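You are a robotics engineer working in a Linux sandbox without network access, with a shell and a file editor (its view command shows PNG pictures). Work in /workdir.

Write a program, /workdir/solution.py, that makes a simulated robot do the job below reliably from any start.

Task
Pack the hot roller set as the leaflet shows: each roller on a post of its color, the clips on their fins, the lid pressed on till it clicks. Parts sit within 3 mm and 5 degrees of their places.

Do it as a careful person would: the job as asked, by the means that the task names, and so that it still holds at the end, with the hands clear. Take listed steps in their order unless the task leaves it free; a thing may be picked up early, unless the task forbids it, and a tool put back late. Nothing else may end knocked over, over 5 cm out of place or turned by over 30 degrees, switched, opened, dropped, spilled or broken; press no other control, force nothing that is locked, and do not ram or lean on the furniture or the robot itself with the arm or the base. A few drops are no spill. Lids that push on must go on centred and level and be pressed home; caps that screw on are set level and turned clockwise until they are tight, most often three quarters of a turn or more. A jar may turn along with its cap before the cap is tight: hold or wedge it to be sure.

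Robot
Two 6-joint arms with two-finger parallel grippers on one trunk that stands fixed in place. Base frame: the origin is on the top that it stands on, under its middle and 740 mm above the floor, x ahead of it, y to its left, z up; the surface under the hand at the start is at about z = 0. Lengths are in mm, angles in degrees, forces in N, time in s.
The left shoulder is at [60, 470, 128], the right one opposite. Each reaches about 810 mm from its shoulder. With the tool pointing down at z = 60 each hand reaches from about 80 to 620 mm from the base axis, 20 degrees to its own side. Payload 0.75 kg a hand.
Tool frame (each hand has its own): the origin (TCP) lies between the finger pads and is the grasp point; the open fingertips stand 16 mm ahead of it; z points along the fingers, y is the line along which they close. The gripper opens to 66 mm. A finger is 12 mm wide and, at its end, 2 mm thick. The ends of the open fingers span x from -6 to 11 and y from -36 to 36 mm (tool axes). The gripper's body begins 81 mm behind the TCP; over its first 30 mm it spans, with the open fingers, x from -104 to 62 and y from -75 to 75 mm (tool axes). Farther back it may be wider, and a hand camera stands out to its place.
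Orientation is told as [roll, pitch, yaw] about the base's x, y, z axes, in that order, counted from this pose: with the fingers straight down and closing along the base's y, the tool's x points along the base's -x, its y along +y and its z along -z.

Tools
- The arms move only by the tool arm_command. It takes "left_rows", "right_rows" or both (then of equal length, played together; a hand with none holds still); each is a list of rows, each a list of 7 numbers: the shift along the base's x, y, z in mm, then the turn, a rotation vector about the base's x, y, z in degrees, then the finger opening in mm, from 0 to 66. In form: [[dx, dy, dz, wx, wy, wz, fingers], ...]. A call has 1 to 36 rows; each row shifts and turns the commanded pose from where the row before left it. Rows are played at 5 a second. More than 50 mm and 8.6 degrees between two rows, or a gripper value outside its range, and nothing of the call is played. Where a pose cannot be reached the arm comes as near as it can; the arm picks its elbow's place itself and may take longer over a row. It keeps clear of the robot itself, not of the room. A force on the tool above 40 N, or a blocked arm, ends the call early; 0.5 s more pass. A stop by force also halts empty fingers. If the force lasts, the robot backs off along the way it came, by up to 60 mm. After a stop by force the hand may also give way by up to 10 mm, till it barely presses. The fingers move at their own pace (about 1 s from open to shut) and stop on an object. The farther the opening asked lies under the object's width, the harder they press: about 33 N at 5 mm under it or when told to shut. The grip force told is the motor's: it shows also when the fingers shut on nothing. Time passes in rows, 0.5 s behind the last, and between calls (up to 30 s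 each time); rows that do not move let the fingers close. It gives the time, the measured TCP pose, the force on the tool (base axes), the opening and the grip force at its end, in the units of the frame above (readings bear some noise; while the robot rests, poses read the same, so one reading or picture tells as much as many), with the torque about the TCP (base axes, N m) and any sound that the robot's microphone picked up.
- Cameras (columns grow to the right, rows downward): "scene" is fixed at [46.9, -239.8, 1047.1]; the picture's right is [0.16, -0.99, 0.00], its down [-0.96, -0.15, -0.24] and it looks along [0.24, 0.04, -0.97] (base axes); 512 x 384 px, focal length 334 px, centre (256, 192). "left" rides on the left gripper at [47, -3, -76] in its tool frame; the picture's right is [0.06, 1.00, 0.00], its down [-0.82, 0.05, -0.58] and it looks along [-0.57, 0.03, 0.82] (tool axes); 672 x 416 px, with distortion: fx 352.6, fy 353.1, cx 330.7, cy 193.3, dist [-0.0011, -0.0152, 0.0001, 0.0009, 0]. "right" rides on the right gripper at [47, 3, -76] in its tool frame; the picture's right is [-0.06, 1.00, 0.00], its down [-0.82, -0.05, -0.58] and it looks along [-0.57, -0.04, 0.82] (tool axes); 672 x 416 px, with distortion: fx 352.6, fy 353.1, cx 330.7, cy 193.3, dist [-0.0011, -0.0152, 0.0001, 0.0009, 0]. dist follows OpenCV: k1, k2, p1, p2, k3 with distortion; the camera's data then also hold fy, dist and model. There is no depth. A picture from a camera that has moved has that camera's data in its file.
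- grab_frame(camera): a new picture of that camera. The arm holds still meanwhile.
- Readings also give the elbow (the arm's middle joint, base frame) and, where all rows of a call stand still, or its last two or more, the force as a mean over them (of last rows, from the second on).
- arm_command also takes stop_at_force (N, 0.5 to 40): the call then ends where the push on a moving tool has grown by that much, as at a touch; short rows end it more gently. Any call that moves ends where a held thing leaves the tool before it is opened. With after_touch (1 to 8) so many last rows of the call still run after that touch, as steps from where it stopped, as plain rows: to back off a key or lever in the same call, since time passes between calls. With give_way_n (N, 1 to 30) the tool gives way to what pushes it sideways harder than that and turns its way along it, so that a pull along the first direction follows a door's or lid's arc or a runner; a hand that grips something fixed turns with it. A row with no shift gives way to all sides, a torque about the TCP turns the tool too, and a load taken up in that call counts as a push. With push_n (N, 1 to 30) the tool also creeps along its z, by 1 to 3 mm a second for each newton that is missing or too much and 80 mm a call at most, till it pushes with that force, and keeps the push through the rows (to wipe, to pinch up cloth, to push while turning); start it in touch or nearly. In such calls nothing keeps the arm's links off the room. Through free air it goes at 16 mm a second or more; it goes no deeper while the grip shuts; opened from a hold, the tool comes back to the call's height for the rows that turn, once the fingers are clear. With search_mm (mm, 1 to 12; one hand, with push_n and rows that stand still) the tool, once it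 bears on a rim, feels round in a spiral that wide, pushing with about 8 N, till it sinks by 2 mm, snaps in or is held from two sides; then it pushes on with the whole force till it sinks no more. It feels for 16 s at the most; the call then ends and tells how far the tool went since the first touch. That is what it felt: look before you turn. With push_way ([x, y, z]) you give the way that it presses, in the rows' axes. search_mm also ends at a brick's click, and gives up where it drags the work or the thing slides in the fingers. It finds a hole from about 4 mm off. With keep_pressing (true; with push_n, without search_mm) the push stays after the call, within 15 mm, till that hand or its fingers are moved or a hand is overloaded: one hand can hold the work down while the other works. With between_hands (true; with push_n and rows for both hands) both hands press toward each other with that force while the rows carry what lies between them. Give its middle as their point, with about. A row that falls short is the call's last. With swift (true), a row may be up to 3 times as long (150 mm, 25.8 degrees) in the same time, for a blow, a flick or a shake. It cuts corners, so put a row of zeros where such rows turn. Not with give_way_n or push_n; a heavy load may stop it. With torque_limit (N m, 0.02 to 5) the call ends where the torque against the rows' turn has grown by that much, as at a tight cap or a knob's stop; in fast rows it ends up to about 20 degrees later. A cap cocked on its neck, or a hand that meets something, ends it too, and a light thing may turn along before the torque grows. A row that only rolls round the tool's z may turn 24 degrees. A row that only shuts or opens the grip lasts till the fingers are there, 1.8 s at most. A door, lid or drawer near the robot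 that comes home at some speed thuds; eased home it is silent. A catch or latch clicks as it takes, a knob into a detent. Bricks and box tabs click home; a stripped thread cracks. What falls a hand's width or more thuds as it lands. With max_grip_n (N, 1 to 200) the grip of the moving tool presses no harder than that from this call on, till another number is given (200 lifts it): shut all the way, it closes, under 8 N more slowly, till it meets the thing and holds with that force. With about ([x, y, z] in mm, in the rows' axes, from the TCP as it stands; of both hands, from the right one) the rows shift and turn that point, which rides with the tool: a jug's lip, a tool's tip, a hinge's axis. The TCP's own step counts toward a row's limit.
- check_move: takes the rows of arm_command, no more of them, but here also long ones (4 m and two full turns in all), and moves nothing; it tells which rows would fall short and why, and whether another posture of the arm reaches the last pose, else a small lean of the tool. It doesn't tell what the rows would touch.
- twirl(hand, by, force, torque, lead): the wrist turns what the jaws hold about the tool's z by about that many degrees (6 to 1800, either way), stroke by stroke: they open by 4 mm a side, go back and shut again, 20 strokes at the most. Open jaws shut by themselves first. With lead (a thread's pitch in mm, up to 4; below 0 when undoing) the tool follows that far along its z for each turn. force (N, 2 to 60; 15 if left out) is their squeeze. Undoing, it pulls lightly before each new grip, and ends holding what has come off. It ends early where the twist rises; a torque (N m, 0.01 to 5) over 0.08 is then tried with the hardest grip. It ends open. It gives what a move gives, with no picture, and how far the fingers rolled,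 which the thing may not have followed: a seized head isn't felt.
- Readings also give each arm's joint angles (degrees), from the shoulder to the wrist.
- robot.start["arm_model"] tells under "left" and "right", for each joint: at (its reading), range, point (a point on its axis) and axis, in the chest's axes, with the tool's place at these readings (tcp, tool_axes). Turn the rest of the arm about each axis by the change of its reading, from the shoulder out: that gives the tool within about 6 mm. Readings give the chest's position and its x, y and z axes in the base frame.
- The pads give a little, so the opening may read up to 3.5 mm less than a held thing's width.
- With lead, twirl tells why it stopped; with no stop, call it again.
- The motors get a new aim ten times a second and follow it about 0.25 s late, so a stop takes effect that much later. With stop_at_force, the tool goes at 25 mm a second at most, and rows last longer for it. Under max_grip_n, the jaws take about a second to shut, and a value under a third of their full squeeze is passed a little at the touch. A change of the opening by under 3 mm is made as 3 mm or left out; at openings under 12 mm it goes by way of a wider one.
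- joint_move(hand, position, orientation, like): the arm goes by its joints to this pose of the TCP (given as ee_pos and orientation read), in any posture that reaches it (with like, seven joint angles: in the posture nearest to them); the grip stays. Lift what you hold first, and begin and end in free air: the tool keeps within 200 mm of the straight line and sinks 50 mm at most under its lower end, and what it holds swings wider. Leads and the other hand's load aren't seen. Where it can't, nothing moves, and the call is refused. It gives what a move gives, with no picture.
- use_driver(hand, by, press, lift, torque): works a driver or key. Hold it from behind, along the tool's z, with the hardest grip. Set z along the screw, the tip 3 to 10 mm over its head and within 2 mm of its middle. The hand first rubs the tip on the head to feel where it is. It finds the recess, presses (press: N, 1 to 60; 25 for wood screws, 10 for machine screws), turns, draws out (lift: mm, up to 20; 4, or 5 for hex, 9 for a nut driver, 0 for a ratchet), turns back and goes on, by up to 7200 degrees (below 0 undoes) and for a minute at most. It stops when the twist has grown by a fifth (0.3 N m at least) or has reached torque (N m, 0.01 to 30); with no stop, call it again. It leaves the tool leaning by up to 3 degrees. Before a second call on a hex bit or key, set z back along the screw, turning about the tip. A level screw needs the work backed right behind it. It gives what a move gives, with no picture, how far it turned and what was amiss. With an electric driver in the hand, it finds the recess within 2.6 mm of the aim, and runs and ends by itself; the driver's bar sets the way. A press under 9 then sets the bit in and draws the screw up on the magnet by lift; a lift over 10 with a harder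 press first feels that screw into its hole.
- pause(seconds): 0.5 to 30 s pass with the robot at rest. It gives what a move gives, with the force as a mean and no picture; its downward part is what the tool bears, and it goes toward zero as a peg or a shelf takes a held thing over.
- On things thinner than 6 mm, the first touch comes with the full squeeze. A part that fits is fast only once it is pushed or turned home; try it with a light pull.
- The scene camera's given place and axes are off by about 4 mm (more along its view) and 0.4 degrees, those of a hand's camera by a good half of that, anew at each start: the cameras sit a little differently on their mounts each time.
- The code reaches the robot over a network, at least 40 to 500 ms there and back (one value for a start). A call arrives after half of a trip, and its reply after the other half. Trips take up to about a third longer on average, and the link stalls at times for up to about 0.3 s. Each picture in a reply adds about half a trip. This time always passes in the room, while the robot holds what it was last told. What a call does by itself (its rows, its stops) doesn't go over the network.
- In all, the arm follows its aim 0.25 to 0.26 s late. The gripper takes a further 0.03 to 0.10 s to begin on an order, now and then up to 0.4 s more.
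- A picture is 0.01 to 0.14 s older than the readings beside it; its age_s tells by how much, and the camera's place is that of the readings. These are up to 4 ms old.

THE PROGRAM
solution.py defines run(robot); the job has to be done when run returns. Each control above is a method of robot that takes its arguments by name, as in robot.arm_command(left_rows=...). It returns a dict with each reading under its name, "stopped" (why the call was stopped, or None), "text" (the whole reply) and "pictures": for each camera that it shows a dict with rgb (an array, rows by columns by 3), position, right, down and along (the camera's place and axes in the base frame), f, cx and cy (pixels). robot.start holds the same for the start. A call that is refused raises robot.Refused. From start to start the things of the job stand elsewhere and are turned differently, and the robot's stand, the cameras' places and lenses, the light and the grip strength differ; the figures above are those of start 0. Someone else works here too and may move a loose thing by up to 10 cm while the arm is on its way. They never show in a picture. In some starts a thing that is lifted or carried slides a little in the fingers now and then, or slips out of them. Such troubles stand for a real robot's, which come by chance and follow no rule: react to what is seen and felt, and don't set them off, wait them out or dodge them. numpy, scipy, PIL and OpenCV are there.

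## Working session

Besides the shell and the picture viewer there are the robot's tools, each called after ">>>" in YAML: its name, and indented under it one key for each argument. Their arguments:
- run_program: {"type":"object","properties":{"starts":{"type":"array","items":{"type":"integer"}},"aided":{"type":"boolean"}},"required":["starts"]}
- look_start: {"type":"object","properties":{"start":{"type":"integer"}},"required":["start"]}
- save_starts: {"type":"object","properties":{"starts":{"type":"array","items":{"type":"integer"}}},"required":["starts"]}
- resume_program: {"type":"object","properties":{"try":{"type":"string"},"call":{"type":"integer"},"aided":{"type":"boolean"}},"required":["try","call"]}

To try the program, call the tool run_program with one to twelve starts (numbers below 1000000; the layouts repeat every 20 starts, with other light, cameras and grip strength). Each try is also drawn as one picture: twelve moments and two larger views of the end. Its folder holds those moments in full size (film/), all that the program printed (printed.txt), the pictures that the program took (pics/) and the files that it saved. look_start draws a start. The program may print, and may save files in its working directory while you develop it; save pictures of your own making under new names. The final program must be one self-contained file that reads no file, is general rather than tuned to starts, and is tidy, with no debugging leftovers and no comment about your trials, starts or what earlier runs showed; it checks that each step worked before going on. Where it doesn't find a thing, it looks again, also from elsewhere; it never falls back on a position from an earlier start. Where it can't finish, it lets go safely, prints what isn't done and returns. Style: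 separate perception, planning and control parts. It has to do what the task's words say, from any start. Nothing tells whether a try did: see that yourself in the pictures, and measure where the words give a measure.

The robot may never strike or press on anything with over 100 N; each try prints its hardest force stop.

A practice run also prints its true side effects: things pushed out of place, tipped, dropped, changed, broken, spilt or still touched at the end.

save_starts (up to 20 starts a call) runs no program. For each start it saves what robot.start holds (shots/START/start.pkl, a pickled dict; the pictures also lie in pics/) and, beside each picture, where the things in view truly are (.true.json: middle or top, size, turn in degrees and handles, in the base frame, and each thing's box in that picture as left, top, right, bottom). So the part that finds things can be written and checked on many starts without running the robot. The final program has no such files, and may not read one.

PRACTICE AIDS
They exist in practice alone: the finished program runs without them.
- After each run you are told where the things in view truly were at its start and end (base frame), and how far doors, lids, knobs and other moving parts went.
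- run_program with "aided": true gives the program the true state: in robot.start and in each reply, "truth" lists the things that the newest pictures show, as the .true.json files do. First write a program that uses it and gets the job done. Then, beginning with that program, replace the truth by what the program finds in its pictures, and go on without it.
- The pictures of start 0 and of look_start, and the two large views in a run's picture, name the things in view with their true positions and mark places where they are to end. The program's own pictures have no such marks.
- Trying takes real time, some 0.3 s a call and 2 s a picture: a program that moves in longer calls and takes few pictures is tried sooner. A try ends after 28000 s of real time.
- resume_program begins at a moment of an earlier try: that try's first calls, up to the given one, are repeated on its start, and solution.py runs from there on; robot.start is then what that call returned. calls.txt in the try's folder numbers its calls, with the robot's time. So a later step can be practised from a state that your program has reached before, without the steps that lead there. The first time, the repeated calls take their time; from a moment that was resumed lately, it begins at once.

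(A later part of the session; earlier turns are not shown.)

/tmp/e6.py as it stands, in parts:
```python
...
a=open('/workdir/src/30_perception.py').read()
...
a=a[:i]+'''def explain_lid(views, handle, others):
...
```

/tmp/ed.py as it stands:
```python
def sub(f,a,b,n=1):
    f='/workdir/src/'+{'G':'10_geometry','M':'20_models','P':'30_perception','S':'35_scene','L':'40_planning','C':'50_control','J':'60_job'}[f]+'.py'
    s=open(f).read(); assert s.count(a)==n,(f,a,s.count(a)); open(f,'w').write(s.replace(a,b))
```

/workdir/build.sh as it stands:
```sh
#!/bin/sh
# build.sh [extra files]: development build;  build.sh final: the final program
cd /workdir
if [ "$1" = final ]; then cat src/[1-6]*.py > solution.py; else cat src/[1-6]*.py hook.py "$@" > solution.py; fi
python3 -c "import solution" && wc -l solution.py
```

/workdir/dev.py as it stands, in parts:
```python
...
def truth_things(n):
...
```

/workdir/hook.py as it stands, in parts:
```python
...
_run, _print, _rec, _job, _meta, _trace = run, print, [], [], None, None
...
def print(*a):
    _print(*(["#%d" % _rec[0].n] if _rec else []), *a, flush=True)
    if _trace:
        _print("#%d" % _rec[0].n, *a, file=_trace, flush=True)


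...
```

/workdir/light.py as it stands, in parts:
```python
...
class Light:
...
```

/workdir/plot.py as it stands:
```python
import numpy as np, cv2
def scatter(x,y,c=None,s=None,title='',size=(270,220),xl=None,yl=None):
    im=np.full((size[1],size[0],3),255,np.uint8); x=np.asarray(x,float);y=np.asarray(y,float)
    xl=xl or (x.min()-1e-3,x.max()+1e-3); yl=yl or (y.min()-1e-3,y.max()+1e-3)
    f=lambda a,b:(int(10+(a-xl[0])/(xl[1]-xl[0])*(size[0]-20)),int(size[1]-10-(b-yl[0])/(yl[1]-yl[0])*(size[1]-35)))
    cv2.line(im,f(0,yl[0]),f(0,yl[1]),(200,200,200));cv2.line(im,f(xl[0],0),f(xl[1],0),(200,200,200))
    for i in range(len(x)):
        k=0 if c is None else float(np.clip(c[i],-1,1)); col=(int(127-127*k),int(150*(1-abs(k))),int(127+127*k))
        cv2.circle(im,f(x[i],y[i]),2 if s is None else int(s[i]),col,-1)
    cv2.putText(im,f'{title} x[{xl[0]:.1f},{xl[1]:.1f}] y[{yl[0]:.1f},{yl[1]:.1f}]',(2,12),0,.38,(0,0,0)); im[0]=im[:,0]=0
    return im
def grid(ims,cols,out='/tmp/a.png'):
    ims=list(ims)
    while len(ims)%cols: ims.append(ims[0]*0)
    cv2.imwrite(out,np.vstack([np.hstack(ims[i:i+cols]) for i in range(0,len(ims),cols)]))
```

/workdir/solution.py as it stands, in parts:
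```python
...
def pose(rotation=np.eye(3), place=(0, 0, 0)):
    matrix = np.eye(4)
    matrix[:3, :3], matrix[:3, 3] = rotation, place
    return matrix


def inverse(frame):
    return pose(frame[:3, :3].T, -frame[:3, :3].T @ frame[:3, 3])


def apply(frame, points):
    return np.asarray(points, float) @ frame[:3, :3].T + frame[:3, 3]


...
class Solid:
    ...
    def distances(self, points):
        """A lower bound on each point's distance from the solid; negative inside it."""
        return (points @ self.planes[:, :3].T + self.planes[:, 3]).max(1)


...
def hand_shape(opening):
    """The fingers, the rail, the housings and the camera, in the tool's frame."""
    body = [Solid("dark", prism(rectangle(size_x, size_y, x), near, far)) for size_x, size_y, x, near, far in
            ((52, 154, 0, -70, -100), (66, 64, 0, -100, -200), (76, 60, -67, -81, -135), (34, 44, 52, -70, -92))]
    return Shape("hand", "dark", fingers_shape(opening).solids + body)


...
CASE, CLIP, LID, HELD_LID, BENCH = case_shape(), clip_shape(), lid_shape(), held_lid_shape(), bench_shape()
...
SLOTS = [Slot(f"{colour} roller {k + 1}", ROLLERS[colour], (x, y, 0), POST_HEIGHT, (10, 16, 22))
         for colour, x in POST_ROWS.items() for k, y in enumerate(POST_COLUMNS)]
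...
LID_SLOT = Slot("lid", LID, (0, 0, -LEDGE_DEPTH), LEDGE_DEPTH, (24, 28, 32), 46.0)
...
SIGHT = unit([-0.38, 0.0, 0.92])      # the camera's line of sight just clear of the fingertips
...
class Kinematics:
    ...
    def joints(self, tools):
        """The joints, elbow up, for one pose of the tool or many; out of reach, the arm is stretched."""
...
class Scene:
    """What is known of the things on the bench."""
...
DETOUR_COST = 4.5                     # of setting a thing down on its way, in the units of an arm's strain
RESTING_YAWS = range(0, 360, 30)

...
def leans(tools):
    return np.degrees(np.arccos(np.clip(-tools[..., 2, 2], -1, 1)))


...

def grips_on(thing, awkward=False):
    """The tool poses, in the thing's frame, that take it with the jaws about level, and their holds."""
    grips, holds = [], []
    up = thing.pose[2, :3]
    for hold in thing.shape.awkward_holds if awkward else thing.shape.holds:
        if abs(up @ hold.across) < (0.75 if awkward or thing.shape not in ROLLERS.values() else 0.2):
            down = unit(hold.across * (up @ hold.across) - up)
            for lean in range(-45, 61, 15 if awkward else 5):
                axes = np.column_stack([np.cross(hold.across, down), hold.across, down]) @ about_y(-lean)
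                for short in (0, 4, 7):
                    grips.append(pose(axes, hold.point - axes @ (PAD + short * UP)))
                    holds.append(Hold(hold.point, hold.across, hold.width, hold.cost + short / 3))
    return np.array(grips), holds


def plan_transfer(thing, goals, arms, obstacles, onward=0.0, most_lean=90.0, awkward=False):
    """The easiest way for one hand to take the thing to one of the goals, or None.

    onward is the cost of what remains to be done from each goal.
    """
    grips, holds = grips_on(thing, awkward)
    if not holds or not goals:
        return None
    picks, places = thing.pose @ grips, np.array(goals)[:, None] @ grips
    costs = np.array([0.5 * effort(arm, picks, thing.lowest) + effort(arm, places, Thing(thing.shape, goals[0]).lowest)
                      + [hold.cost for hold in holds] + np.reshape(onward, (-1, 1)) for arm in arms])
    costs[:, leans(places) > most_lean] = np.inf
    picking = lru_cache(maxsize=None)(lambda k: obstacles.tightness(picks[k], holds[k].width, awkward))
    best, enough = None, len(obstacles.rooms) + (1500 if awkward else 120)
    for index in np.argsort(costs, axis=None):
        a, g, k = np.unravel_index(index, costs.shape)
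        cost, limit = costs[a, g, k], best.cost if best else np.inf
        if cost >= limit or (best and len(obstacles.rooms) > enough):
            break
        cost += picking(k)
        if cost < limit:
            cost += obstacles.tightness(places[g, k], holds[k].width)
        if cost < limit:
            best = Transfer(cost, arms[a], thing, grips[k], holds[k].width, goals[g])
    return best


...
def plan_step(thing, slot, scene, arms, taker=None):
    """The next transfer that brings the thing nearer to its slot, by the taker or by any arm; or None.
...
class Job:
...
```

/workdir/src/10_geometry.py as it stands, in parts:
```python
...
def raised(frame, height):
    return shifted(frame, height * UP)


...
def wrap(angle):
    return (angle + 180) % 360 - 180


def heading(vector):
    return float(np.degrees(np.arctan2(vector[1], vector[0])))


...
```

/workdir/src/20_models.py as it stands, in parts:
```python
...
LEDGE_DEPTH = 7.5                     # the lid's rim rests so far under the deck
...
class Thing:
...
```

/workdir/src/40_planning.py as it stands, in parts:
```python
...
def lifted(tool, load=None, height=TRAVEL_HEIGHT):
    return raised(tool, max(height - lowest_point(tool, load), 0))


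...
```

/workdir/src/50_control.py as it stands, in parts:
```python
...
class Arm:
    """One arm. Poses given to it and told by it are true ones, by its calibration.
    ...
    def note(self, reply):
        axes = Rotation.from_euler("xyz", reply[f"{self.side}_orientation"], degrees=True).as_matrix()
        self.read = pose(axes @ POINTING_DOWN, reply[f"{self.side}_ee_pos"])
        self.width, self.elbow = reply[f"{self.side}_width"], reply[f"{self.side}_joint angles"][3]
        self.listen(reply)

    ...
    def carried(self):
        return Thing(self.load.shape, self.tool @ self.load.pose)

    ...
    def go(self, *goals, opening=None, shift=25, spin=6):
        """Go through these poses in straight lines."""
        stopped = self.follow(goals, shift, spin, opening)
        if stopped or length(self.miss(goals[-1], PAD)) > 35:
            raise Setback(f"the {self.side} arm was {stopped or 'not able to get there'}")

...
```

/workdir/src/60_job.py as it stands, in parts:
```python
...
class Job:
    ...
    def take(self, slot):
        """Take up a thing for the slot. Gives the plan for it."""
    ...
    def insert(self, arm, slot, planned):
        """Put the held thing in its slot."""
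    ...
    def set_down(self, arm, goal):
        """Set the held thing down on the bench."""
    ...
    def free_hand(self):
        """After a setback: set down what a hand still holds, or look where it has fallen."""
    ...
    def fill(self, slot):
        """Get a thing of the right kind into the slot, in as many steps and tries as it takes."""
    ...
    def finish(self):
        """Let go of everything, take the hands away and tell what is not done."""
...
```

```bash
cd /workdir && cat /tmp/ed.py; grep -n "LOW" src/*.py | head -3; python3 - <<'E'
exec(open('/tmp/ed.py').read())
sub('L','''def grips_on(thing, awkward=False):''','''def blindness(tools):
    """The cost of a camera that looks too flatly to see the case through a held lid."""
    slant = np.degrees(np.arccos(np.clip(-tools[..., 2, :3] @ SIGHT, -1, 1)))
    return (np.maximum(slant - 40, 0) / FLATNESS) ** 2


def grips_on(thing, awkward=False):''')
sub('L','''    costs[:, leans(places) > most_lean] = np.inf
''','''    costs[:, leans(places) > most_lean] = np.inf
    if thing.shape is LID:
        costs += blindness(places)
''')
sub('L','''RESTING_YAWS = range''','''FLATNESS = 8.0
RESTING_YAWS = range''')
E
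./build.sh; cat > /tmp/pl3.py <<'E'
exec(open('/workdir/dev.py').read())
import solution as S
class R: pass
Y0={**{n:-30 for n in(0,1,3,6,7,9,15,18)},9:-80,12:-80,**{n:20 for n in(5,10,13,16,19)},**{n:70 for n in(2,4,11,14,17)},8:120}
for n in range(20):
    r=R(); r.start=pickle.load(open(f'/workdir/shots/{n}/start.pkl','rb')); job=Job(r)
    sc=job.scene=Scene(job.shoulders,pose(place=[358,Y0[n],51.4])); sc.loose=[t for t in truth_things(n) if t.shape is LID]; sc.filled=list(SLOTS)
    if not sc.loose: continue
    o=''
    for flat in (1e9,8):
        S.FLATNESS=flat
        p=plan_step(sc.loose[0],LID_SLOT,sc,job.arms); t=p.goal@p.grip; k=p.arm.kinematics
        hand=hand_shape(15); cloud=apply(inverse(p.grip),LID.skin); gap=min(s.distances(cloud).min() for s in hand.solids[2:])
        o+=f" | {p.arm.side[0]}{p.cost:4.1f} {'slot' if p.slot else 'down'} lean {leans(t):.0f} sight {np.degrees(np.arccos(-t[2,:3]@SIGHT)):.0f} pick {k.joints(p.thing.pose@p.grip).round().astype(int)[2:]} put {k.joints(t).round().astype(int)[2:]} gap {gap:.0f}"
    print(n,Y0[n],o)
E
python3 /tmp/pl3.py
```

```text
def sub(f,a,b,n=1):
    f='/workdir/src/'+{'G':'10_geometry','M':'20_models','P':'30_perception','S':'35_scene','L':'40_planning','C':'50_control','J':'60_job'}[f]+'.py'
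    s=open(f).read(); assert s.count(a)==n,(f,a,s.count(a)); open(f,'w').write(s.replace(a,b))
src/20_models.py:217:    LOW = np.array([-170, -85, 28, -150, 10, -165])
src/20_models.py:264:        return np.where(((self.LOW < joints) & (joints < self.HIGH)).all(-1) & (gap > 75), cost, np.inf)
src/20_models.py:271:        return tools[np.argmax((joints[:, 2] > self.LOW[2]) & (joints[:, 4] < self.HIGH[4]))]
2261 solution.py
0 -30  | l 8.0 slot lean 40 sight 18 pick [110  50  46  88] put [  68  -33   47 -124] gap 32 | l 8.0 slot lean 40 sight 18 pick [110  50  46  88] put [  68  -33   47 -124] gap 32
1 -30  | l 7.8 slot lean 40 sight 18 pick [106  48  56  78] put [  68  -33   47 -124] gap 32 | l 7.8 slot lean 40 sight 18 pick [106  48  56  78] put [  68  -33   47 -124] gap 32
2 70  | l 2.2 slot lean 20 sight 42 pick [113 -22  63  93] put [ 71 -15  65  46] gap 55 | l 2.2 slot lean 20 sight 42 pick [113 -22  63  93] put [ 71 -15  65  46] gap 55
3 -30  | l 7.7 slot lean 40 sight 18 pick [112  48  58  75] put [  68  -33   47 -124] gap 32 | l 7.7 slot lean 40 sight 18 pick [112  48  58  75] put [  68  -33   47 -124] gap 32
4 70  | l 2.1 slot lean 20 sight 42 pick [114 -22  59  81] put [ 71 -15  65  46] gap 55 | l 2.1 slot lean 20 sight 42 pick [114 -22  59  81] put [ 71 -15  65  46] gap 55
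5 20  | l 5.2 slot lean 25 sight 47 pick [ 104   27   69 -107] put [ 64 -18  62  45] gap 46 | l 5.2 slot lean 25 sight 47 pick [ 104   27   69 -107] put [ 64 -18  62  45] gap 46
6 -30  | l 8.2 slot lean 40 sight 18 pick [122  51  37  96] put [  68  -33   47 -124] gap 32 | l 8.2 slot lean 40 sight 18 pick [122  51  37  96] put [  68  -33   47 -124] gap 32
7 -30  | l 7.3 slot lean 40 sight 18 pick [ 88 -37  82 -57] put [  68  -33   47 -124] gap 32 | l 7.3 slot lean 40 sight 18 pick [ 88 -37  82 -57] put [  68  -33   47 -124] gap 32
8 120  | l 1.1 slot lean 10 sight 32 pick [117 -11  63  77] put [73 -7 72 45] gap 66 | l 1.1 slot lean 10 sight 32 pick [117 -11  63  77] put [73 -7 72 45] gap 66
9 -80  | l11.2 slot lean 45 sight 23 pick [111 -59  45 -80] put [  60  -37   45 -124] gap 24 | l11.2 slot lean 45 sight 23 pick [111 -59  45 -80] put [  60  -37   45 -124] gap 24
10 20  | l 4.9 slot lean 25 sight 47 pick [ 99 -27  57  80] put [ 64 -18  62  45] gap 46 | l 4.9 slot lean 25 sight 47 pick [ 99 -27  57  80] put [ 64 -18  62  45] gap 46
11 70  | l 2.1 slot lean 20 sight 42 pick [109 -22  60  83] put [ 71 -15  65  46] gap 55 | l 2.1 slot lean 20 sight 42 pick [109 -22  60  83] put [ 71 -15  65  46] gap 55
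12 -80  | l11.1 slot lean 45 sight 23 pick [105 -57  48 -80] put [  60  -37   45 -125] gap 24 | l11.1 slot lean 45 sight 23 pick [105 -57  48 -80] put [  60  -37   45 -125] gap 24
13 20  | l 4.9 slot lean 25 sight 47 pick [103 -28  57  82] put [ 64 -18  62  45] gap 46 | l 4.9 slot lean 25 sight 47 pick [103 -28  57  82] put [ 64 -18  62  45] gap 46
14 70  | l 1.9 slot lean 20 sight 42 pick [112 -21  55  69] put [ 71 -15  65  46] gap 55 | l 1.9 slot lean 20 sight 42 pick [112 -21  55  69] put [ 71 -15  65  46] gap 55
15 -30  | l 7.9 slot lean 40 sight 18 pick [119  51  49  82] put [  68  -33   47 -124] gap 32 | l 7.9 slot lean 40 sight 18 pick [119  51  49  82] put [  68  -33   47 -124] gap 32
16 20  | l 4.2 slot lean 25 sight 47 pick [115  11  39 -24] put [ 64 -18  62  45] gap 46 | l 4.2 slot lean 25 sight 47 pick [115  11  39 -24] put [ 64 -18  62  45] gap 46
17 70  | l 1.6 slot lean 20 sight 42 pick [114  15  48 -44] put [ 71 -15  65  46] gap 55 | l 1.6 slot lean 20 sight 42 pick [114  15  48 -44] put [ 71 -15  65  46] gap 55
18 -30  | l 8.0 slot lean 40 sight 18 pick [112  50  45  88] put [  68  -33   47 -124] gap 32 | l 8.0 slot lean 40 sight 18 pick [112  50  45  88] put [  68  -33   47 -124] gap 32
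19 20  | l 4.9 slot lean 25 sight 47 pick [ 98 -27  58  80] put [ 64 -18  62  45] gap 46 | l 4.9 slot lean 25 sight 47 pick [ 98 -27  58  80] put [ 64 -18  62  45] gap 46
```

```bash
cd /workdir && cat > /tmp/mk2.py <<'E'
exec(open('/workdir/light.py').read())
K=int(sys.argv[2]); l=Light(sys.argv[1]); d=[x for x in l.meta if x['k']<=K][-1]
state=dict(cal={h:(v.tolist(),b.tolist()) for h,(v,b) in d['cal'].items()},case=d['case'].tolist(),lid=[p.tolist() for n,p,s in d['loose'] if n=='lid'][0],
  model={k:{a:np.array(b).tolist() for a,b in v.items()} for k,v in l.start['arm_model'].items()},chest=list(map(float,l.start['chest position'])),mount={a.side:a.mount.tolist() for a in l.job.arms},
  reads={k:np.array(v).tolist() for k,v in [e[2] for e in l.log[:K] if e[0]=='arm_command'][-1].items() if k.startswith(('left_','right_'))})
open('/workdir/dev_push.py','w').write('''

STATE = %r


def restore(robot):
    pictures = {side: robot.grab_frame(camera=side)["pictures"][side] for side in ("left", "right")}
    robot.start = dict(STATE["reads"], arm_model={k: {a: np.array(b) for a, b in v.items()} for k, v in STATE["model"].items()}, pictures=pictures, **{"chest position": STATE["chest"]})
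    job = Job(robot); _job.append(job)
    for arm in job.arms:
        arm.calibration.values, arm.balance = map(np.array, STATE["cal"][arm.side]); arm.mount = np.array(STATE["mount"][arm.side])
    sc = job.scene = Scene(job.shoulders, np.array(STATE["case"])); sc.filled = list(SLOTS); sc.loose = [Thing(LID, np.array(STATE["lid"]))]
    job.active = job.right
    return job
''' % state + open('/workdir/dev_lidtest.py').read())
E
cat > dev_lidtest.py <<'E'


class Enough(Exception):
    pass


def DEV(robot):
    """measure the true lid error just before the press"""
    global FLATNESS
    job = restore(robot); sc = job.scene; c0 = sc.case.pose.copy(); home = sc.loose[0].pose.copy(); cases = {}
    feel, locate, confirm = Arm.feel, Scene.locate_case, Scene.confirm_case

    def tell(arm, label):
        truth = robot.grab_frame(camera="left")["truth"]
        lid = [t for t in truth if "lid" in t["name"]][0]
        est = arm.carried
        print(label, "true", lid["centre"], lid["yaw"], lid["tilt"], "est tilt %.1f" % est.tilt, *[f"{k} {(est.middle - c[:3, 3]).round(1)} {wrap(2 * (heading(est.pose[:3, 0]) - heading(c[:3, 0]))) / 2:.1f}" for k, c in dict(c0=c0, **cases).items()])

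    def my_feel(arm, goal, force=9, shift=5):
        if force < 24:
            return feel(arm, goal, force, shift)
        tell(arm, "before")
        high = (inverse(sc.case.pose) @ arm.carried.pose)[2, 3]
        if high > 5:
            feel(arm, raised(goal, 10 + 1.6 * force + LEDGE_DEPTH + 2), 9, 4)
            tell(arm, "lower ")
        raise Enough

    def my_locate(me, view):
        out = locate(me, view); cases["hover"] = me.case.pose.copy(); return out

    def my_confirm(me, view):
        out = confirm(me, view); cases["close"] = me.case.pose.copy(); return out

    Arm.feel, Scene.locate_case, Scene.confirm_case = my_feel, my_locate, my_confirm
    for k, FLATNESS in enumerate((1e9, 8, 1e9, 8, 1e9, 8, 8)):
        if k == 6:
            Arm.feel = feel
            job.fill(LID_SLOT)
            break
        try:
            plan = job.take(LID_SLOT)
            print("cycle", k, FLATNESS, "lean", leans(plan.goal @ plan.grip).round(), plan.arm.kinematics.joints(plan.goal @ plan.grip).round())
            job.insert(plan.arm, LID_SLOT, plan.goal)
        except Enough:
            arm = plan.arm
            arm.go(raised(arm.tool, 30)); arm.go(lifted(arm.tool, arm.load))
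            job.set_down(arm, plan.thing.pose)
        except Setback as e:
            print(e); job.free_hand()
        sc.case.pose = c0.copy(); sc.mishaps.clear()
    job.finish()
E
python3 /tmp/mk2.py 021_start229 350 && ./build.sh dev_push.py
```

```text
2327 solution.py
```

>>> resume_program:
  try: "021_start229"
  call: 350
  aided: true

```text
start 229: the program ran to its end; ended at 921 s after 222 calls; force stops 0; side effects: none; picture: runs/027_start229/film.png
truly, at the start (base frame, mm): large hot roller middle [300.0, -418.0, 42.0], turned 110.0 degrees; large hot roller middle [364.0, -371.0, 41.0], turned 10.0 degrees; large hot roller middle [366.0, -244.0, 41.0], turned -112.0 degrees; medium hot roller middle [377.0, -309.0, 41.0], turned 56.0 degrees; medium hot roller middle [464.0, -242.0, 41.0], turned -81.0 degrees; medium hot roller middle [465.0, -417.0, 42.0], turned -163.0 degrees; small hot roller middle [421.0, -248.0, 41.0], turned 164.0 degrees; small hot roller middle [216.0, -419.0, 42.0], turned 40.0 degrees; small hot roller middle [368.0, -422.0, 42.0], turned 2.0 degrees; roller clip middle [253.0, -245.0, 28.0], turned -78.0 degrees; roller clip middle [201.0, -237.0, 28.0], turned -15.0 degrees; roller clip middle [515.0, -357.0, 28.0], turned 67.0 degrees; roller case lid middle [381.0, 209.0, 59.0], turned -81.0 degrees; bamboo drain grid middle [450.0, 478.0, 19.0], turned -2.0 degrees; lavender guest soap middle [417.0, 380.0, 19.0], turned -86.0 degrees; lavender guest soap middle [483.0, 380.0, 19.0], turned -93.0 degrees
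truly, at the end (base frame, mm): large hot roller middle [402.0, -9.0, 83.0], turned 153.0 degrees; large hot roller middle [402.0, -93.0, 83.0], turned 65.0 degrees; large hot roller middle [402.0, -51.0, 83.0], turned -87.0 degrees; medium hot roller middle [352.0, -9.0, 83.0], turned 93.0 degrees; medium hot roller middle [352.0, -93.0, 83.0], turned -20.0 degrees; medium hot roller middle [352.0, -51.0, 83.0], turned -119.0 degrees; small hot roller middle [308.0, -9.0, 83.0], turned -175.0 degrees; small hot roller middle [308.0, -93.0, 83.0], turned 9.0 degrees; small hot roller middle [308.0, -51.0, 83.0], turned 45.0 degrees; roller clip middle [406.0, -148.0, 70.0], turned -89.0 degrees; roller clip middle [357.0, -148.0, 70.0], turned -90.0 degrees; roller clip middle [310.0, -148.0, 70.0], turned 90.0 degrees; roller case lid middle [358.0, -79.0, 94.0], turned -90.0 degrees; blue guest towel middle [349.0, -602.0, 22.0], its own corners [[425.0, -699.0, 3.0], [329.0, -636.0, 3.0], [217.0, -639.0, 34.0], [402.0, -454.0, 13.0]], 31% lying open; lavender guest soap middle [417.0, 380.0, 19.0], turned -86.0 degrees; bamboo drain grid middle [450.0, 478.0, 19.0], turned -2.0 degrees
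#13 cycle 0 1000000000.0 lean 45.0 [-53.  44.  58. -36.  46.  54.]
#22 before true [358.0, -79.0, 107.0] -90.0 0 est tilt 0.4 c0 [ 0.2  3.  55.6] -0.2 hover [-0.1  3.6 56.8] -0.2 close [ 0.1  0.2 56.3] -0.3
#24 lower  true [359.0, -79.0, 104.0] -90.0 0 est tilt 0.1 c0 [ 0.7  3.6 52.3] 0.2 hover [ 0.4  4.2 53.5] 0.2 close [ 0.5  0.8 53. ] 0.1
#45 cycle 1 8 lean 45.0 [ -53.   43.   60.  -37.   45. -124.]
#55 before true [359.0, -79.0, 110.0] -90.0 1 est tilt 0.3 c0 [-0.1  3.6 55.7] -0.3 hover [ 0.5  0.5 57.8] -0.2 close [-0.2 -0.8 57.4] 0.1
#57 lower  true [358.0, -79.0, 105.0] -90.0 1 est tilt 0.4 c0 [-0.5  3.4 50.7] -0.5 hover [ 0.1  0.2 52.8] -0.5 close [-0.6 -1.  52.4] -0.2
#78 cycle 2 1000000000.0 lean 45.0 [-53.  44.  58. -36.  46.  54.]
#88 before true [359.0, -78.0, 107.0] -90.0 2 est tilt 0.3 c0 [ 0.9  2.2 56.4] 0.3 hover [ 0.7  2.6 57.7] 0.2 close [ 0.6 -0.7 56.9] 0.3
#90 lower  true [358.0, -79.0, 106.0] -91.0 2 est tilt 0.5 c0 [ 0.4  1.7 55.3] 0.0 hover [ 0.2  2.1 56.6] -0.1 close [ 0.1 -1.1 55.8] 0.0
#111 cycle 3 8 lean 45.0 [ -53.   43.   59.  -36.   46. -125.]
#122 before true [358.0, -78.0, 107.0] -90.0 1 est tilt 0.3 c0 [-0.3  4.7 53. ] -0.5 hover [ 0.1  1.7 55.2] -0.5 close [-0.4  0.4 54.7] -0.2
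#143 cycle 4 1000000000.0 lean 45.0 [-53.  44.  57. -35.  46.  54.]
#153 before true [357.0, -80.0, 104.0] -90.0 0 est tilt 0.1 c0 [-1.   2.6 53.2] 0.5 hover [-1.6  2.8 54.6] 0.3 close [-1.1  0.  54.1] 0.2
#174 cycle 5 8 lean 45.0 [ -53.   43.   60.  -38.   45. -123.]
#184 before true [359.0, -78.0, 110.0] -90.0 1 est tilt 0.2 c0 [ 0.6  4.4 56.2] -0.1 hover [ 0.9  1.4 58.2] -0.1 close [ 0.5  0.2 57.7] 0.2
#186 lower  true [359.0, -78.0, 104.0] -90.0 1 est tilt 0.1 c0 [ 0.5  4.2 50. ] -0.2 hover [ 0.8  1.2 52.1] -0.1 close [ 0.4 -0.1 51.6] 0.1
#222 The set is packed and shut.
#222 t 920.6 cpu 78
```

```bash
cd /workdir && python3 - <<'E'
exec(open('/workdir/light.py').read())
l=Light('021_start229'); n,args,r=l.log[369]; print(n,args)
open('/workdir/dev_push.py','w').write('''

ROWS = %r


def DEV(robot):
    def tell(label, reply=None):
        truth = robot.grab_frame(camera="scene")["truth"]
        lid = [t for t in truth if "lid" in t["name"]][0]
        print(label, lid["centre"], lid["yaw"], lid["tilt"], lid["foot_top_z"], [t["centre"] for t in truth if "large" in t["name"]][:1], *([reply["left_ee_pos"], reply["left_orientation"], reply["left_ft_force"], reply["left_moment"], reply.get("heard"), (reply["stopped"] or "")[:30]] if reply else []))
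    tell("before")
    for k in range(0, len(ROWS), 2):
        reply = robot.arm_command(left_rows=ROWS[k:k + 2], stop_at_force=24)
        tell(k + 2, reply)
        if reply["stopped"] or reply.get("heard"): break
    robot.grab_frame(camera="left"); robot.grab_frame(camera="right")
    reply = robot.arm_command(left_rows=[[0, 0, 0, 0, 0, 0, 24]] * 3); tell("opened", reply)
''' % args['left_rows'])
E
./build.sh dev_push.py
```

```text
arm_command {'left_rows': [[0.1702, -0.7004, -9.3806, 0.5827, 0.4365, -0.0186, 0.0], [-0.4103, -0.4176, -4.3448, 0.1034, 0.0623, -0.0374, 0.0], [-0.5816, -0.432, -3.9276, 0.0185, -0.0065, -0.0468, 0.0], [-0.5793, -0.4294, -3.9279, 0.0185, -0.0065, -0.0465, 0.0], [0.0892, -0.0599, -3.9282, 0.0186, -0.0065, 0.0235, 0.0], [0.089, -0.0596, -3.9284, 0.0187, -0.0064, 0.0235, 0.0], [0.0888, -0.0594, -3.9286, 0.0187, -0.0064, 0.0235, 0.0], [0.0887, -0.0591, -3.9289, 0.0188, -0.0064, 0.0234, 0.0], [0.0885, -0.0589, -3.9291, 0.0188, -0.0064, 0.0234, 0.0], [0.0883, -0.0586, -3.9293, 0.0189, -0.0064, 0.0234, 0.0], [0.0882, -0.0584, -3.9295, 0.0189, -0.0064, 0.0234, 0.0], [0.088, -0.0581, -3.9297, 0.019, -0.0064, 0.0234, 0.0], [0.0878, -0.0579, -3.9299, 0.019, -0.0063, 0.0234, 0.0], [0.0877, -0.0576, -3.9301, 0.0191, -0.0063, 0.0233, 0.0], [0.0875, -0.0574, -3.9302, 0.0191, -0.0063, 0.0233, 0.0], [0.0838, -0.0548, -3.7732, 0.0184, -0.006, 0.0224, 0.0], [0.0558, -0.0364, -2.5155, 0.0123, -0.004, 0.0149, 0.0], [0.0279, -0.0182, -1.2578, 0.0062, -0.002, 0.0074, 0.0]], 'stop_at_force': 24}
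2278 solution.py
```

>>> resume_program:
  try: "021_start229"
  call: 369
  aided: true

```text
start 229: the program ran to its end; ended at 559 s after 15 calls; force stops 0; side effects: hr lid is still touched; picture: runs/028_start229/film.png
truly, at the start (base frame, mm): large hot roller middle [300.0, -418.0, 42.0], turned 110.0 degrees; large hot roller middle [364.0, -371.0, 41.0], turned 10.0 degrees; large hot roller middle [366.0, -244.0, 41.0], turned -112.0 degrees; medium hot roller middle [377.0, -309.0, 41.0], turned 56.0 degrees; medium hot roller middle [464.0, -242.0, 41.0], turned -81.0 degrees; medium hot roller middle [465.0, -417.0, 42.0], turned -163.0 degrees; small hot roller middle [421.0, -248.0, 41.0], turned 164.0 degrees; small hot roller middle [216.0, -419.0, 42.0], turned 40.0 degrees; small hot roller middle [368.0, -422.0, 42.0], turned 2.0 degrees; roller clip middle [253.0, -245.0, 28.0], turned -78.0 degrees; roller clip middle [201.0, -237.0, 28.0], turned -15.0 degrees; roller clip middle [515.0, -357.0, 28.0], turned 67.0 degrees; roller case lid middle [381.0, 209.0, 59.0], turned -81.0 degrees; bamboo drain grid middle [450.0, 478.0, 19.0], turned -2.0 degrees; lavender guest soap middle [417.0, 380.0, 19.0], turned -86.0 degrees; lavender guest soap middle [483.0, 380.0, 19.0], turned -93.0 degrees
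truly, at the end (base frame, mm): large hot roller middle [402.0, -10.0, 83.0], turned 153.0 degrees; large hot roller middle [402.0, -93.0, 83.0], turned 65.0 degrees; large hot roller middle [402.0, -51.0, 83.0], turned -87.0 degrees; medium hot roller middle [353.0, -9.0, 83.0], turned 93.0 degrees; medium hot roller middle [352.0, -93.0, 83.0], turned -20.0 degrees; medium hot roller middle [352.0, -51.0, 83.0], turned -119.0 degrees; small hot roller middle [308.0, -9.0, 83.0], turned -175.0 degrees; small hot roller middle [308.0, -94.0, 83.0], turned 9.0 degrees; small hot roller middle [308.0, -51.0, 83.0], turned 45.0 degrees; roller clip middle [406.0, -148.0, 70.0], turned -89.0 degrees; roller clip middle [358.0, -149.0, 70.0], turned -90.0 degrees; roller clip middle [310.0, -148.0, 70.0], turned 90.0 degrees; roller case lid middle [358.0, -79.0, 94.0], turned -90.0 degrees; hot roller case middle [358.0, -79.0, 52.0], turned -90.0 degrees; roller board middle [358.0, -80.0, 5.0], turned -90.0 degrees; blue guest towel middle [349.0, -602.0, 22.0], its own corners [[425.0, -699.0, 3.0], [329.0, -636.0, 3.0], [217.0, -639.0, 34.0], [401.0, -453.0, 13.0]], 31% lying open
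#1 before [359.0, -79.0, 109.0] -90.0 0 [57.0, 160.0] [[402.0, -9.0, 83.0]]
#3 2 [359.0, -78.0, 104.0] -90.0 0 [53.0, 155.0] [[402.0, -9.0, 83.0]] [363.1, -75.0, 167.5] [-3.9, -46.8, -85.4] [1.7, -1.5, -1.9] [0.08, 0.04, -0.06] None 
#5 4 [359.0, -78.0, 99.0] -90.0 0 [47.0, 151.0] [[402.0, -9.0, 83.0]] [362.4, -75.0, 162.5] [-3.8, -47.1, -85.7] [0.4, -0.9, -2.4] [0.06, 0.05, -0.06] None 
#7 6 [358.0, -79.0, 96.0] -90.0 1 [43.0, 148.0] [[402.0, -9.0, 83.0]] [362.6, -75.5, 159.2] [-3.7, -47.4, -85.7] [0.2, 0.4, 1.8] [0.33, 0.08, -0.05] None 
#9 8 [359.0, -80.0, 95.0] -90.0 0 [44.0, 146.0] [[402.0, -9.0, 83.0]] [362.8, -77.0, 158.3] [-3.6, -48.1, -85.8] [-1.0, 1.8, 8.0] [0.39, 0.02, -0.03] None 
#11 10 [358.0, -79.0, 94.0] -90.0 0 [43.0, 145.0] [[402.0, -10.0, 83.0]] [362.6, -76.3, 157.2] [-3.6, -48.6, -85.8] [-4.4, 12.0, 14.2] [0.49, 0.08, -0.01] snap 
#15 opened [358.0, -79.0, 94.0] -90.0 0 [43.0, 145.0] [[402.0, -10.0, 83.0]] [364.1, -77.1, 150.7] [-3.3, -48.2, -85.7] [0.6, -0.1, 5.1] [0.02, -0.07, -0.07] None 
#15 t 558.8 cpu 1
```

```bash
cd /workdir && python3 - <<'E'
s=open('/workdir/dev_push.py').read()
s=s.replace('''    tell("before")
    for k in range(0, len(ROWS), 2):
        reply = robot.arm_command(left_rows=ROWS[k:k + 2], stop_at_force=24)''','''    for k in range(0, 1):
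        reply = robot.arm_command(left_rows=ROWS, stop_at_force=24)''')
open('/workdir/dev_push.py','w').write(s)
exec(open('/workdir/light.py').read())
l=Light('021_start229')
for k in (369,370): r=l.log[k-1][2]; print(k,r['time'],r['left_ee_pos'],r['left_orientation'],r['stopped'])
E
./build.sh dev_push.py
```

```text
369 551.4 [362.9, -76.3, 172.3] [-3.9, -46.9, -85.4] None
370 555.1 [367.9, -76.2, 161.2] [-3.6, -49.8, -84.3] stopped in row 15 (left hand): the force on the tool changed by as much as was asked; the commanded pose now lies on the row's line, as far along as the tool got
2277 solution.py
```

>>> resume_program:
  try: "021_start229"
  call: 369
  aided: true

```text
start 229: the program ran to its end; ended at 557 s after 6 calls; force stops 0; side effects: none; picture: runs/029_start229/film.png
truly, at the start (base frame, mm): large hot roller middle [300.0, -418.0, 42.0], turned 110.0 degrees; large hot roller middle [364.0, -371.0, 41.0], turned 10.0 degrees; large hot roller middle [366.0, -244.0, 41.0], turned -112.0 degrees; medium hot roller middle [377.0, -309.0, 41.0], turned 56.0 degrees; medium hot roller middle [464.0, -242.0, 41.0], turned -81.0 degrees; medium hot roller middle [465.0, -417.0, 42.0], turned -163.0 degrees; small hot roller middle [421.0, -248.0, 41.0], turned 164.0 degrees; small hot roller middle [216.0, -419.0, 42.0], turned 40.0 degrees; small hot roller middle [368.0, -422.0, 42.0], turned 2.0 degrees; roller clip middle [253.0, -245.0, 28.0], turned -78.0 degrees; roller clip middle [201.0, -237.0, 28.0], turned -15.0 degrees; roller clip middle [515.0, -357.0, 28.0], turned 67.0 degrees; roller case lid middle [381.0, 209.0, 59.0], turned -81.0 degrees; bamboo drain grid middle [450.0, 478.0, 19.0], turned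 -2.0 degrees; lavender guest soap middle [417.0, 380.0, 19.0], turned -86.0 degrees; lavender guest soap middle [483.0, 380.0, 19.0], turned -93.0 degrees
truly, at the end (base frame, mm): large hot roller middle [402.0, -9.0, 83.0], turned 153.0 degrees; large hot roller middle [402.0, -93.0, 83.0], turned 65.0 degrees; large hot roller middle [402.0, -51.0, 83.0], turned -87.0 degrees; medium hot roller middle [353.0, -9.0, 83.0], turned 93.0 degrees; medium hot roller middle [352.0, -93.0, 83.0], turned -20.0 degrees; medium hot roller middle [352.0, -51.0, 83.0], turned -119.0 degrees; small hot roller middle [308.0, -9.0, 83.0], turned -175.0 degrees; small hot roller middle [308.0, -93.0, 83.0], turned 9.0 degrees; small hot roller middle [308.0, -51.0, 83.0], turned 45.0 degrees; roller clip middle [406.0, -148.0, 70.0], turned -89.0 degrees; roller clip middle [357.0, -148.0, 70.0], turned -90.0 degrees; roller clip middle [310.0, -148.0, 70.0], turned 90.0 degrees; roller case lid middle [358.0, -79.0, 94.0], turned -90.0 degrees; hot roller case middle [358.0, -79.0, 52.0], turned -90.0 degrees; roller board middle [358.0, -80.0, 5.0], turned -90.0 degrees; blue guest towel middle [349.0, -602.0, 22.0], its own corners [[425.0, -699.0, 3.0], [329.0, -636.0, 3.0], [217.0, -639.0, 34.0], [402.0, -454.0, 13.0]], 31% lying open
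#2 2 [358.0, -79.0, 94.0] -90.0 0 [43.0, 145.0] [[402.0, -9.0, 83.0]] [362.4, -76.1, 157.0] [-3.1, -48.9, -86.1] [-0.7, -0.2, -1.6] [-0.35, 0.02, -0.07] snap stopped in row 13 (left hand):
#6 opened [358.0, -79.0, 94.0] -90.0 0 [43.0, 145.0] [[402.0, -9.0, 83.0]] [362.1, -76.3, 157.4] [-3.4, -49.0, -85.8] [-0.8, -0.2, 0.6] [-0.03, -0.08, 0.06] None 
#6 t 556.6 cpu 1
```

```bash
cd /workdir && cat > dev_lidtest.py <<'E'


def DEV(robot):
    """map the lid's capture range with light presses"""
    global FLATNESS, NUDGES
    job = restore(robot); sc = job.scene
    feel = Arm.feel

    def tell(arm):
        truth = robot.grab_frame(camera="left")["truth"]
        lid = [t for t in truth if "lid" in t["name"]][0]
        est, c = arm.carried, sc.case.pose
        rel = inverse(c) @ est.pose
        return f"true {[int(v) for v in lid['centre']]} {lid['yaw']:.0f} t{lid['tilt']} est {(rel[:3, 3] - LID_SLOT.place).round(1)} y{wrap(2 * heading(rel[:3, 0])) / 2:.1f} t{est.tilt:.1f}"

    def my_feel(arm, goal, force=9, shift=5):
        if force < 24:
            return feel(arm, goal, force, shift)
        a = tell(arm)
        feel(arm, goal, 7, shift)
        print(a, "->", tell(arm), "CLICK" * arm.clicked)
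        return True

    Arm.feel = my_feel
    FLATNESS = 1e9
    NUDGES = [(0, 0), (0, 0), (1.5, 0), (-1.5, 0), (0, 1.5), (0, -1.5), (0, 0), (3, 0), (-3, 0), (0, 3), (0, -3), (0, 0), (2, 2), (-2, -2), (2, -2), (-2, 2), (0, 0), (4, 0), (-4, 0), (0, 4), (0, -4), (0, 0)]
    object.__setattr__(LID_SLOT, "forces", (24,))
    plan = job.take(LID_SLOT)
    print("lean", leans(plan.goal @ plan.grip).round())
    try:
        job.insert(plan.arm, LID_SLOT, plan.goal)
    except Setback as e:
        print(e)
E
python3 /tmp/mk2.py 019_start178 389 && ./build.sh dev_push.py
```

```text
Traceback (most recent call last):
  File "/tmp/mk2.py", line 3, in <module>
    state=dict(cal={h:(v.tolist(),b.tolist()) for h,(v,b) in d['cal'].items()},case=d['case'].tolist(),lid=[p.tolist() for n,p,s in d['loose'] if n=='lid'][0],
                                                                                                           ~~~~~~~~~~~~~~~~~~~~~~~~~~~~~~~~~~~~~~~~~~~~~~~~^^^
IndexError: list index out of range
```

>>> resume_program:
  try: "019_start178"
  call: 389
  aided: true

```text
start 178: the program ran to its end; ended at 625 s after 6 calls; force stops 0; side effects: none; picture: runs/030_start178/film.png
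truly, at the start (base frame, mm): large hot roller middle [379.0, -277.0, 41.0], turned 58.0 degrees; large hot roller middle [501.0, -324.0, 42.0], turned 117.0 degrees; large hot roller middle [318.0, -308.0, 41.0], turned 13.0 degrees; medium hot roller middle [368.0, -363.0, 42.0], turned 6.0 degrees; medium hot roller middle [472.0, -238.0, 41.0], turned -148.0 degrees; medium hot roller middle [448.0, -190.0, 41.0], turned -8.0 degrees; small hot roller middle [430.0, -292.0, 41.0], turned 11.0 degrees; small hot roller middle [491.0, -189.0, 41.0], turned 169.0 degrees; small hot roller middle [331.0, -195.0, 41.0], turned -90.0 degrees; roller clip middle [159.0, -180.0, 11.0], turned 141.0 degrees; roller clip middle [259.0, -212.0, 28.0], turned 159.0 degrees; roller clip middle [252.0, -347.0, 29.0], turned -34.0 degrees; roller case lid middle [358.0, 205.0, 59.0], turned 0.0 degrees; lavender guest soap middle [417.0, 430.0, 19.0], turned -86.0 degrees; bamboo drain grid middle [450.0, 528.0, 19.0], turned -2.0 degrees; lavender guest soap middle [483.0, 430.0, 19.0], turned -93.0 degrees
truly, at the end (base frame, mm): large hot roller middle [402.0, -1.0, 83.0], turned 85.0 degrees; large hot roller middle [402.0, 40.0, 83.0], turned 165.0 degrees; large hot roller middle [402.0, -43.0, 83.0], turned 49.0 degrees; medium hot roller middle [352.0, -43.0, 83.0], turned 53.0 degrees; medium hot roller middle [352.0, 40.0, 83.0], turned -122.0 degrees; medium hot roller middle [352.0, -2.0, 83.0], turned 24.0 degrees; small hot roller middle [308.0, -44.0, 83.0], turned 26.0 degrees; small hot roller middle [308.0, 40.0, 83.0], turned -161.0 degrees; small hot roller middle [308.0, -2.0, 83.0], turned -88.0 degrees; roller clip middle [310.0, -98.0, 70.0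], turned 90.0 degrees; roller clip middle [358.0, -98.0, 70.0], turned 90.0 degrees; roller clip middle [407.0, -99.0, 70.0], turned -90.0 degrees; roller case lid middle [321.0, 232.0, 59.0], turned -82.0 degrees; blue guest towel middle [349.0, -552.0, 22.0], its own corners [[425.0, -649.0, 3.0], [329.0, -586.0, 3.0], [217.0, -589.0, 34.0], [402.0, -403.0, 13.0]], 30% lying open; lavender guest soap middle [417.0, 430.0, 19.0], turned -86.0 degrees; lavender guest soap middle [483.0, 430.0, 19.0], turned -93.0 degrees
#2 2 [321.0, 232.0, 59.0] -82.0 0 [8.0, 111.0] [[402.0, -1.0, 83.0]] [273.9, 276.2, 259.5] [2.4, -0.5, -42.3] [1.4, -2.2, 1.5] [0.05, 0.08, 0.0] None 
#6 opened [321.0, 232.0, 59.0] -82.0 0 [8.0, 111.0] [[402.0, -1.0, 83.0]] [273.7, 276.3, 259.3] [2.5, -0.5, -42.3] [1.2, -1.2, 1.7] [0.03, 0.09, -0.02] None 
#6 t 625.2 cpu 1
```

```bash
cd /workdir && sed -i "s/d=\[x for x in l.meta if x\['k'\]<=K\]\[-1\]/d=[x for x in l.meta if x['k']>K][0]/" /tmp/mk2.py && python3 /tmp/mk2.py 019_start178 389 && ./build.sh dev_push.py && tail -5 solution.py
```

```text
2308 solution.py
    print("lean", leans(plan.goal @ plan.grip).round())
    try:
        job.insert(plan.arm, LID_SLOT, plan.goal)
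    except Setback as e:
        print(e)
```

>>> resume_program:
  try: "019_start178"
  call: 389
  aided: true

```text
start 178: the program ran to its end; ended at 656 s after 26 calls; force stops 0; side effects: none; picture: runs/031_start178/film.png
truly, at the start (base frame, mm): large hot roller middle [379.0, -277.0, 41.0], turned 58.0 degrees; large hot roller middle [501.0, -324.0, 42.0], turned 117.0 degrees; large hot roller middle [318.0, -308.0, 41.0], turned 13.0 degrees; medium hot roller middle [368.0, -363.0, 42.0], turned 6.0 degrees; medium hot roller middle [472.0, -238.0, 41.0], turned -148.0 degrees; medium hot roller middle [448.0, -190.0, 41.0], turned -8.0 degrees; small hot roller middle [430.0, -292.0, 41.0], turned 11.0 degrees; small hot roller middle [491.0, -189.0, 41.0], turned 169.0 degrees; small hot roller middle [331.0, -195.0, 41.0], turned -90.0 degrees; roller clip middle [159.0, -180.0, 11.0], turned 141.0 degrees; roller clip middle [259.0, -212.0, 28.0], turned 159.0 degrees; roller clip middle [252.0, -347.0, 29.0], turned -34.0 degrees; roller case lid middle [358.0, 205.0, 59.0], turned 0.0 degrees; lavender guest soap middle [417.0, 430.0, 19.0], turned -86.0 degrees; bamboo drain grid middle [450.0, 528.0, 19.0], turned -2.0 degrees; lavender guest soap middle [483.0, 430.0, 19.0], turned -93.0 degrees
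truly, at the end (base frame, mm): large hot roller middle [402.0, -1.0, 83.0], turned 85.0 degrees; large hot roller middle [402.0, 41.0, 83.0], turned 165.0 degrees; large hot roller middle [402.0, -43.0, 83.0], turned 49.0 degrees; medium hot roller middle [352.0, -43.0, 83.0], turned 53.0 degrees; medium hot roller middle [352.0, 40.0, 83.0], turned -122.0 degrees; medium hot roller middle [352.0, -2.0, 83.0], turned 24.0 degrees; small hot roller middle [308.0, -44.0, 83.0], turned 26.0 degrees; small hot roller middle [308.0, 40.0, 83.0], turned -161.0 degrees; small hot roller middle [308.0, -2.0, 83.0], turned -88.0 degrees; roller clip middle [310.0, -98.0, 70.0], turned 90.0 degrees; roller clip middle [358.0, -98.0, 70.0], turned 90.0 degrees; roller clip middle [407.0, -99.0, 70.0], turned -90.0 degrees; roller case lid middle [358.0, -29.0, 94.0], turned -90.0 degrees; hot roller case middle [358.0, -29.0, 52.0], turned -90.0 degrees; roller board middle [358.0, -30.0, 5.0], turned -90.0 degrees; blue guest towel middle [349.0, -552.0, 22.0], its own corners [[425.0, -649.0, 3.0], [329.0, -586.0, 3.0], [217.0, -589.0, 34.0], [402.0, -404.0, 13.0]], 30% lying open
#13 lean 40.0
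#24 true [358, -30, 109] -90 t0 est [-0.6 -0.6 15.4] y0.1 t0.2 -> true [358, -29, 94] -90 t0 est [-0.4  0.   0.1] y-0.4 t0.1 CLICK
#26 t 655.6 cpu 6
```

```bash
cd /workdir && cat > dev_lidtest.py <<'E'


def DEV(robot):
    """map the lid's capture range without clicking it"""
    global FLATNESS, NUDGES
    job = restore(robot); sc = job.scene
    feel = Arm.feel

    def state(arm):
        truth = robot.grab_frame(camera="left")["truth"]
        lid = [t for t in truth if "lid" in t["name"]][0]
        est, c = arm.carried, sc.case.pose
        rel = inverse(c) @ est.pose
        e = rel[:3, 3] - LID_SLOT.place
        return lid["centre"][2], "[%d %d %d] t%s est(%.1f %.1f %.1f) y%.1f t%.1f" % (*lid["centre"], lid["tilt"], *e, wrap(2 * heading(rel[:3, 0])) / 2, est.tilt)

    def my_feel(arm, goal, force=9, shift=5):
        if force < 24:
            return feel(arm, goal, force, shift)
        z, a = state(arm); b = a
        for k in range(9):
            if z <= 98 or arm.clicked: break
            reply = robot.arm_command(left_rows=[[0, 0, -1.5 if z < 104 else -2.5, 0, 0, 0, 0]] * 2); arm.note(reply)
            z, b = state(arm)
            if reply["left_ft_force"][2] > 5: break
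        print(a, "->", b, "IN" if z <= 98 else "OUT", reply["left_ft_force"], "CLICK" * arm.clicked)
        return True

    Arm.feel = my_feel
    FLATNESS = 1e9
    NUDGES = [(0, 0), (2, 0), (-2, 0), (0, 2), (0, -2), (3, 0), (-3, 0), (0, 3), (0, -3), (1, 0), (-1, 0), (2, 2), (-2, -2), (2, -2), (-2, 2), (4, 0), (-4, 0), (0, 4), (0, -4)]
    object.__setattr__(LID_SLOT, "forces", (24,))
    plan = job.take(LID_SLOT)
    try:
        job.insert(plan.arm, LID_SLOT, plan.goal)
    except Setback as e:
        print(e)
E
python3 /tmp/mk2.py 019_start178 389 && ./build.sh dev_push.py
```

```text
2312 solution.py
```

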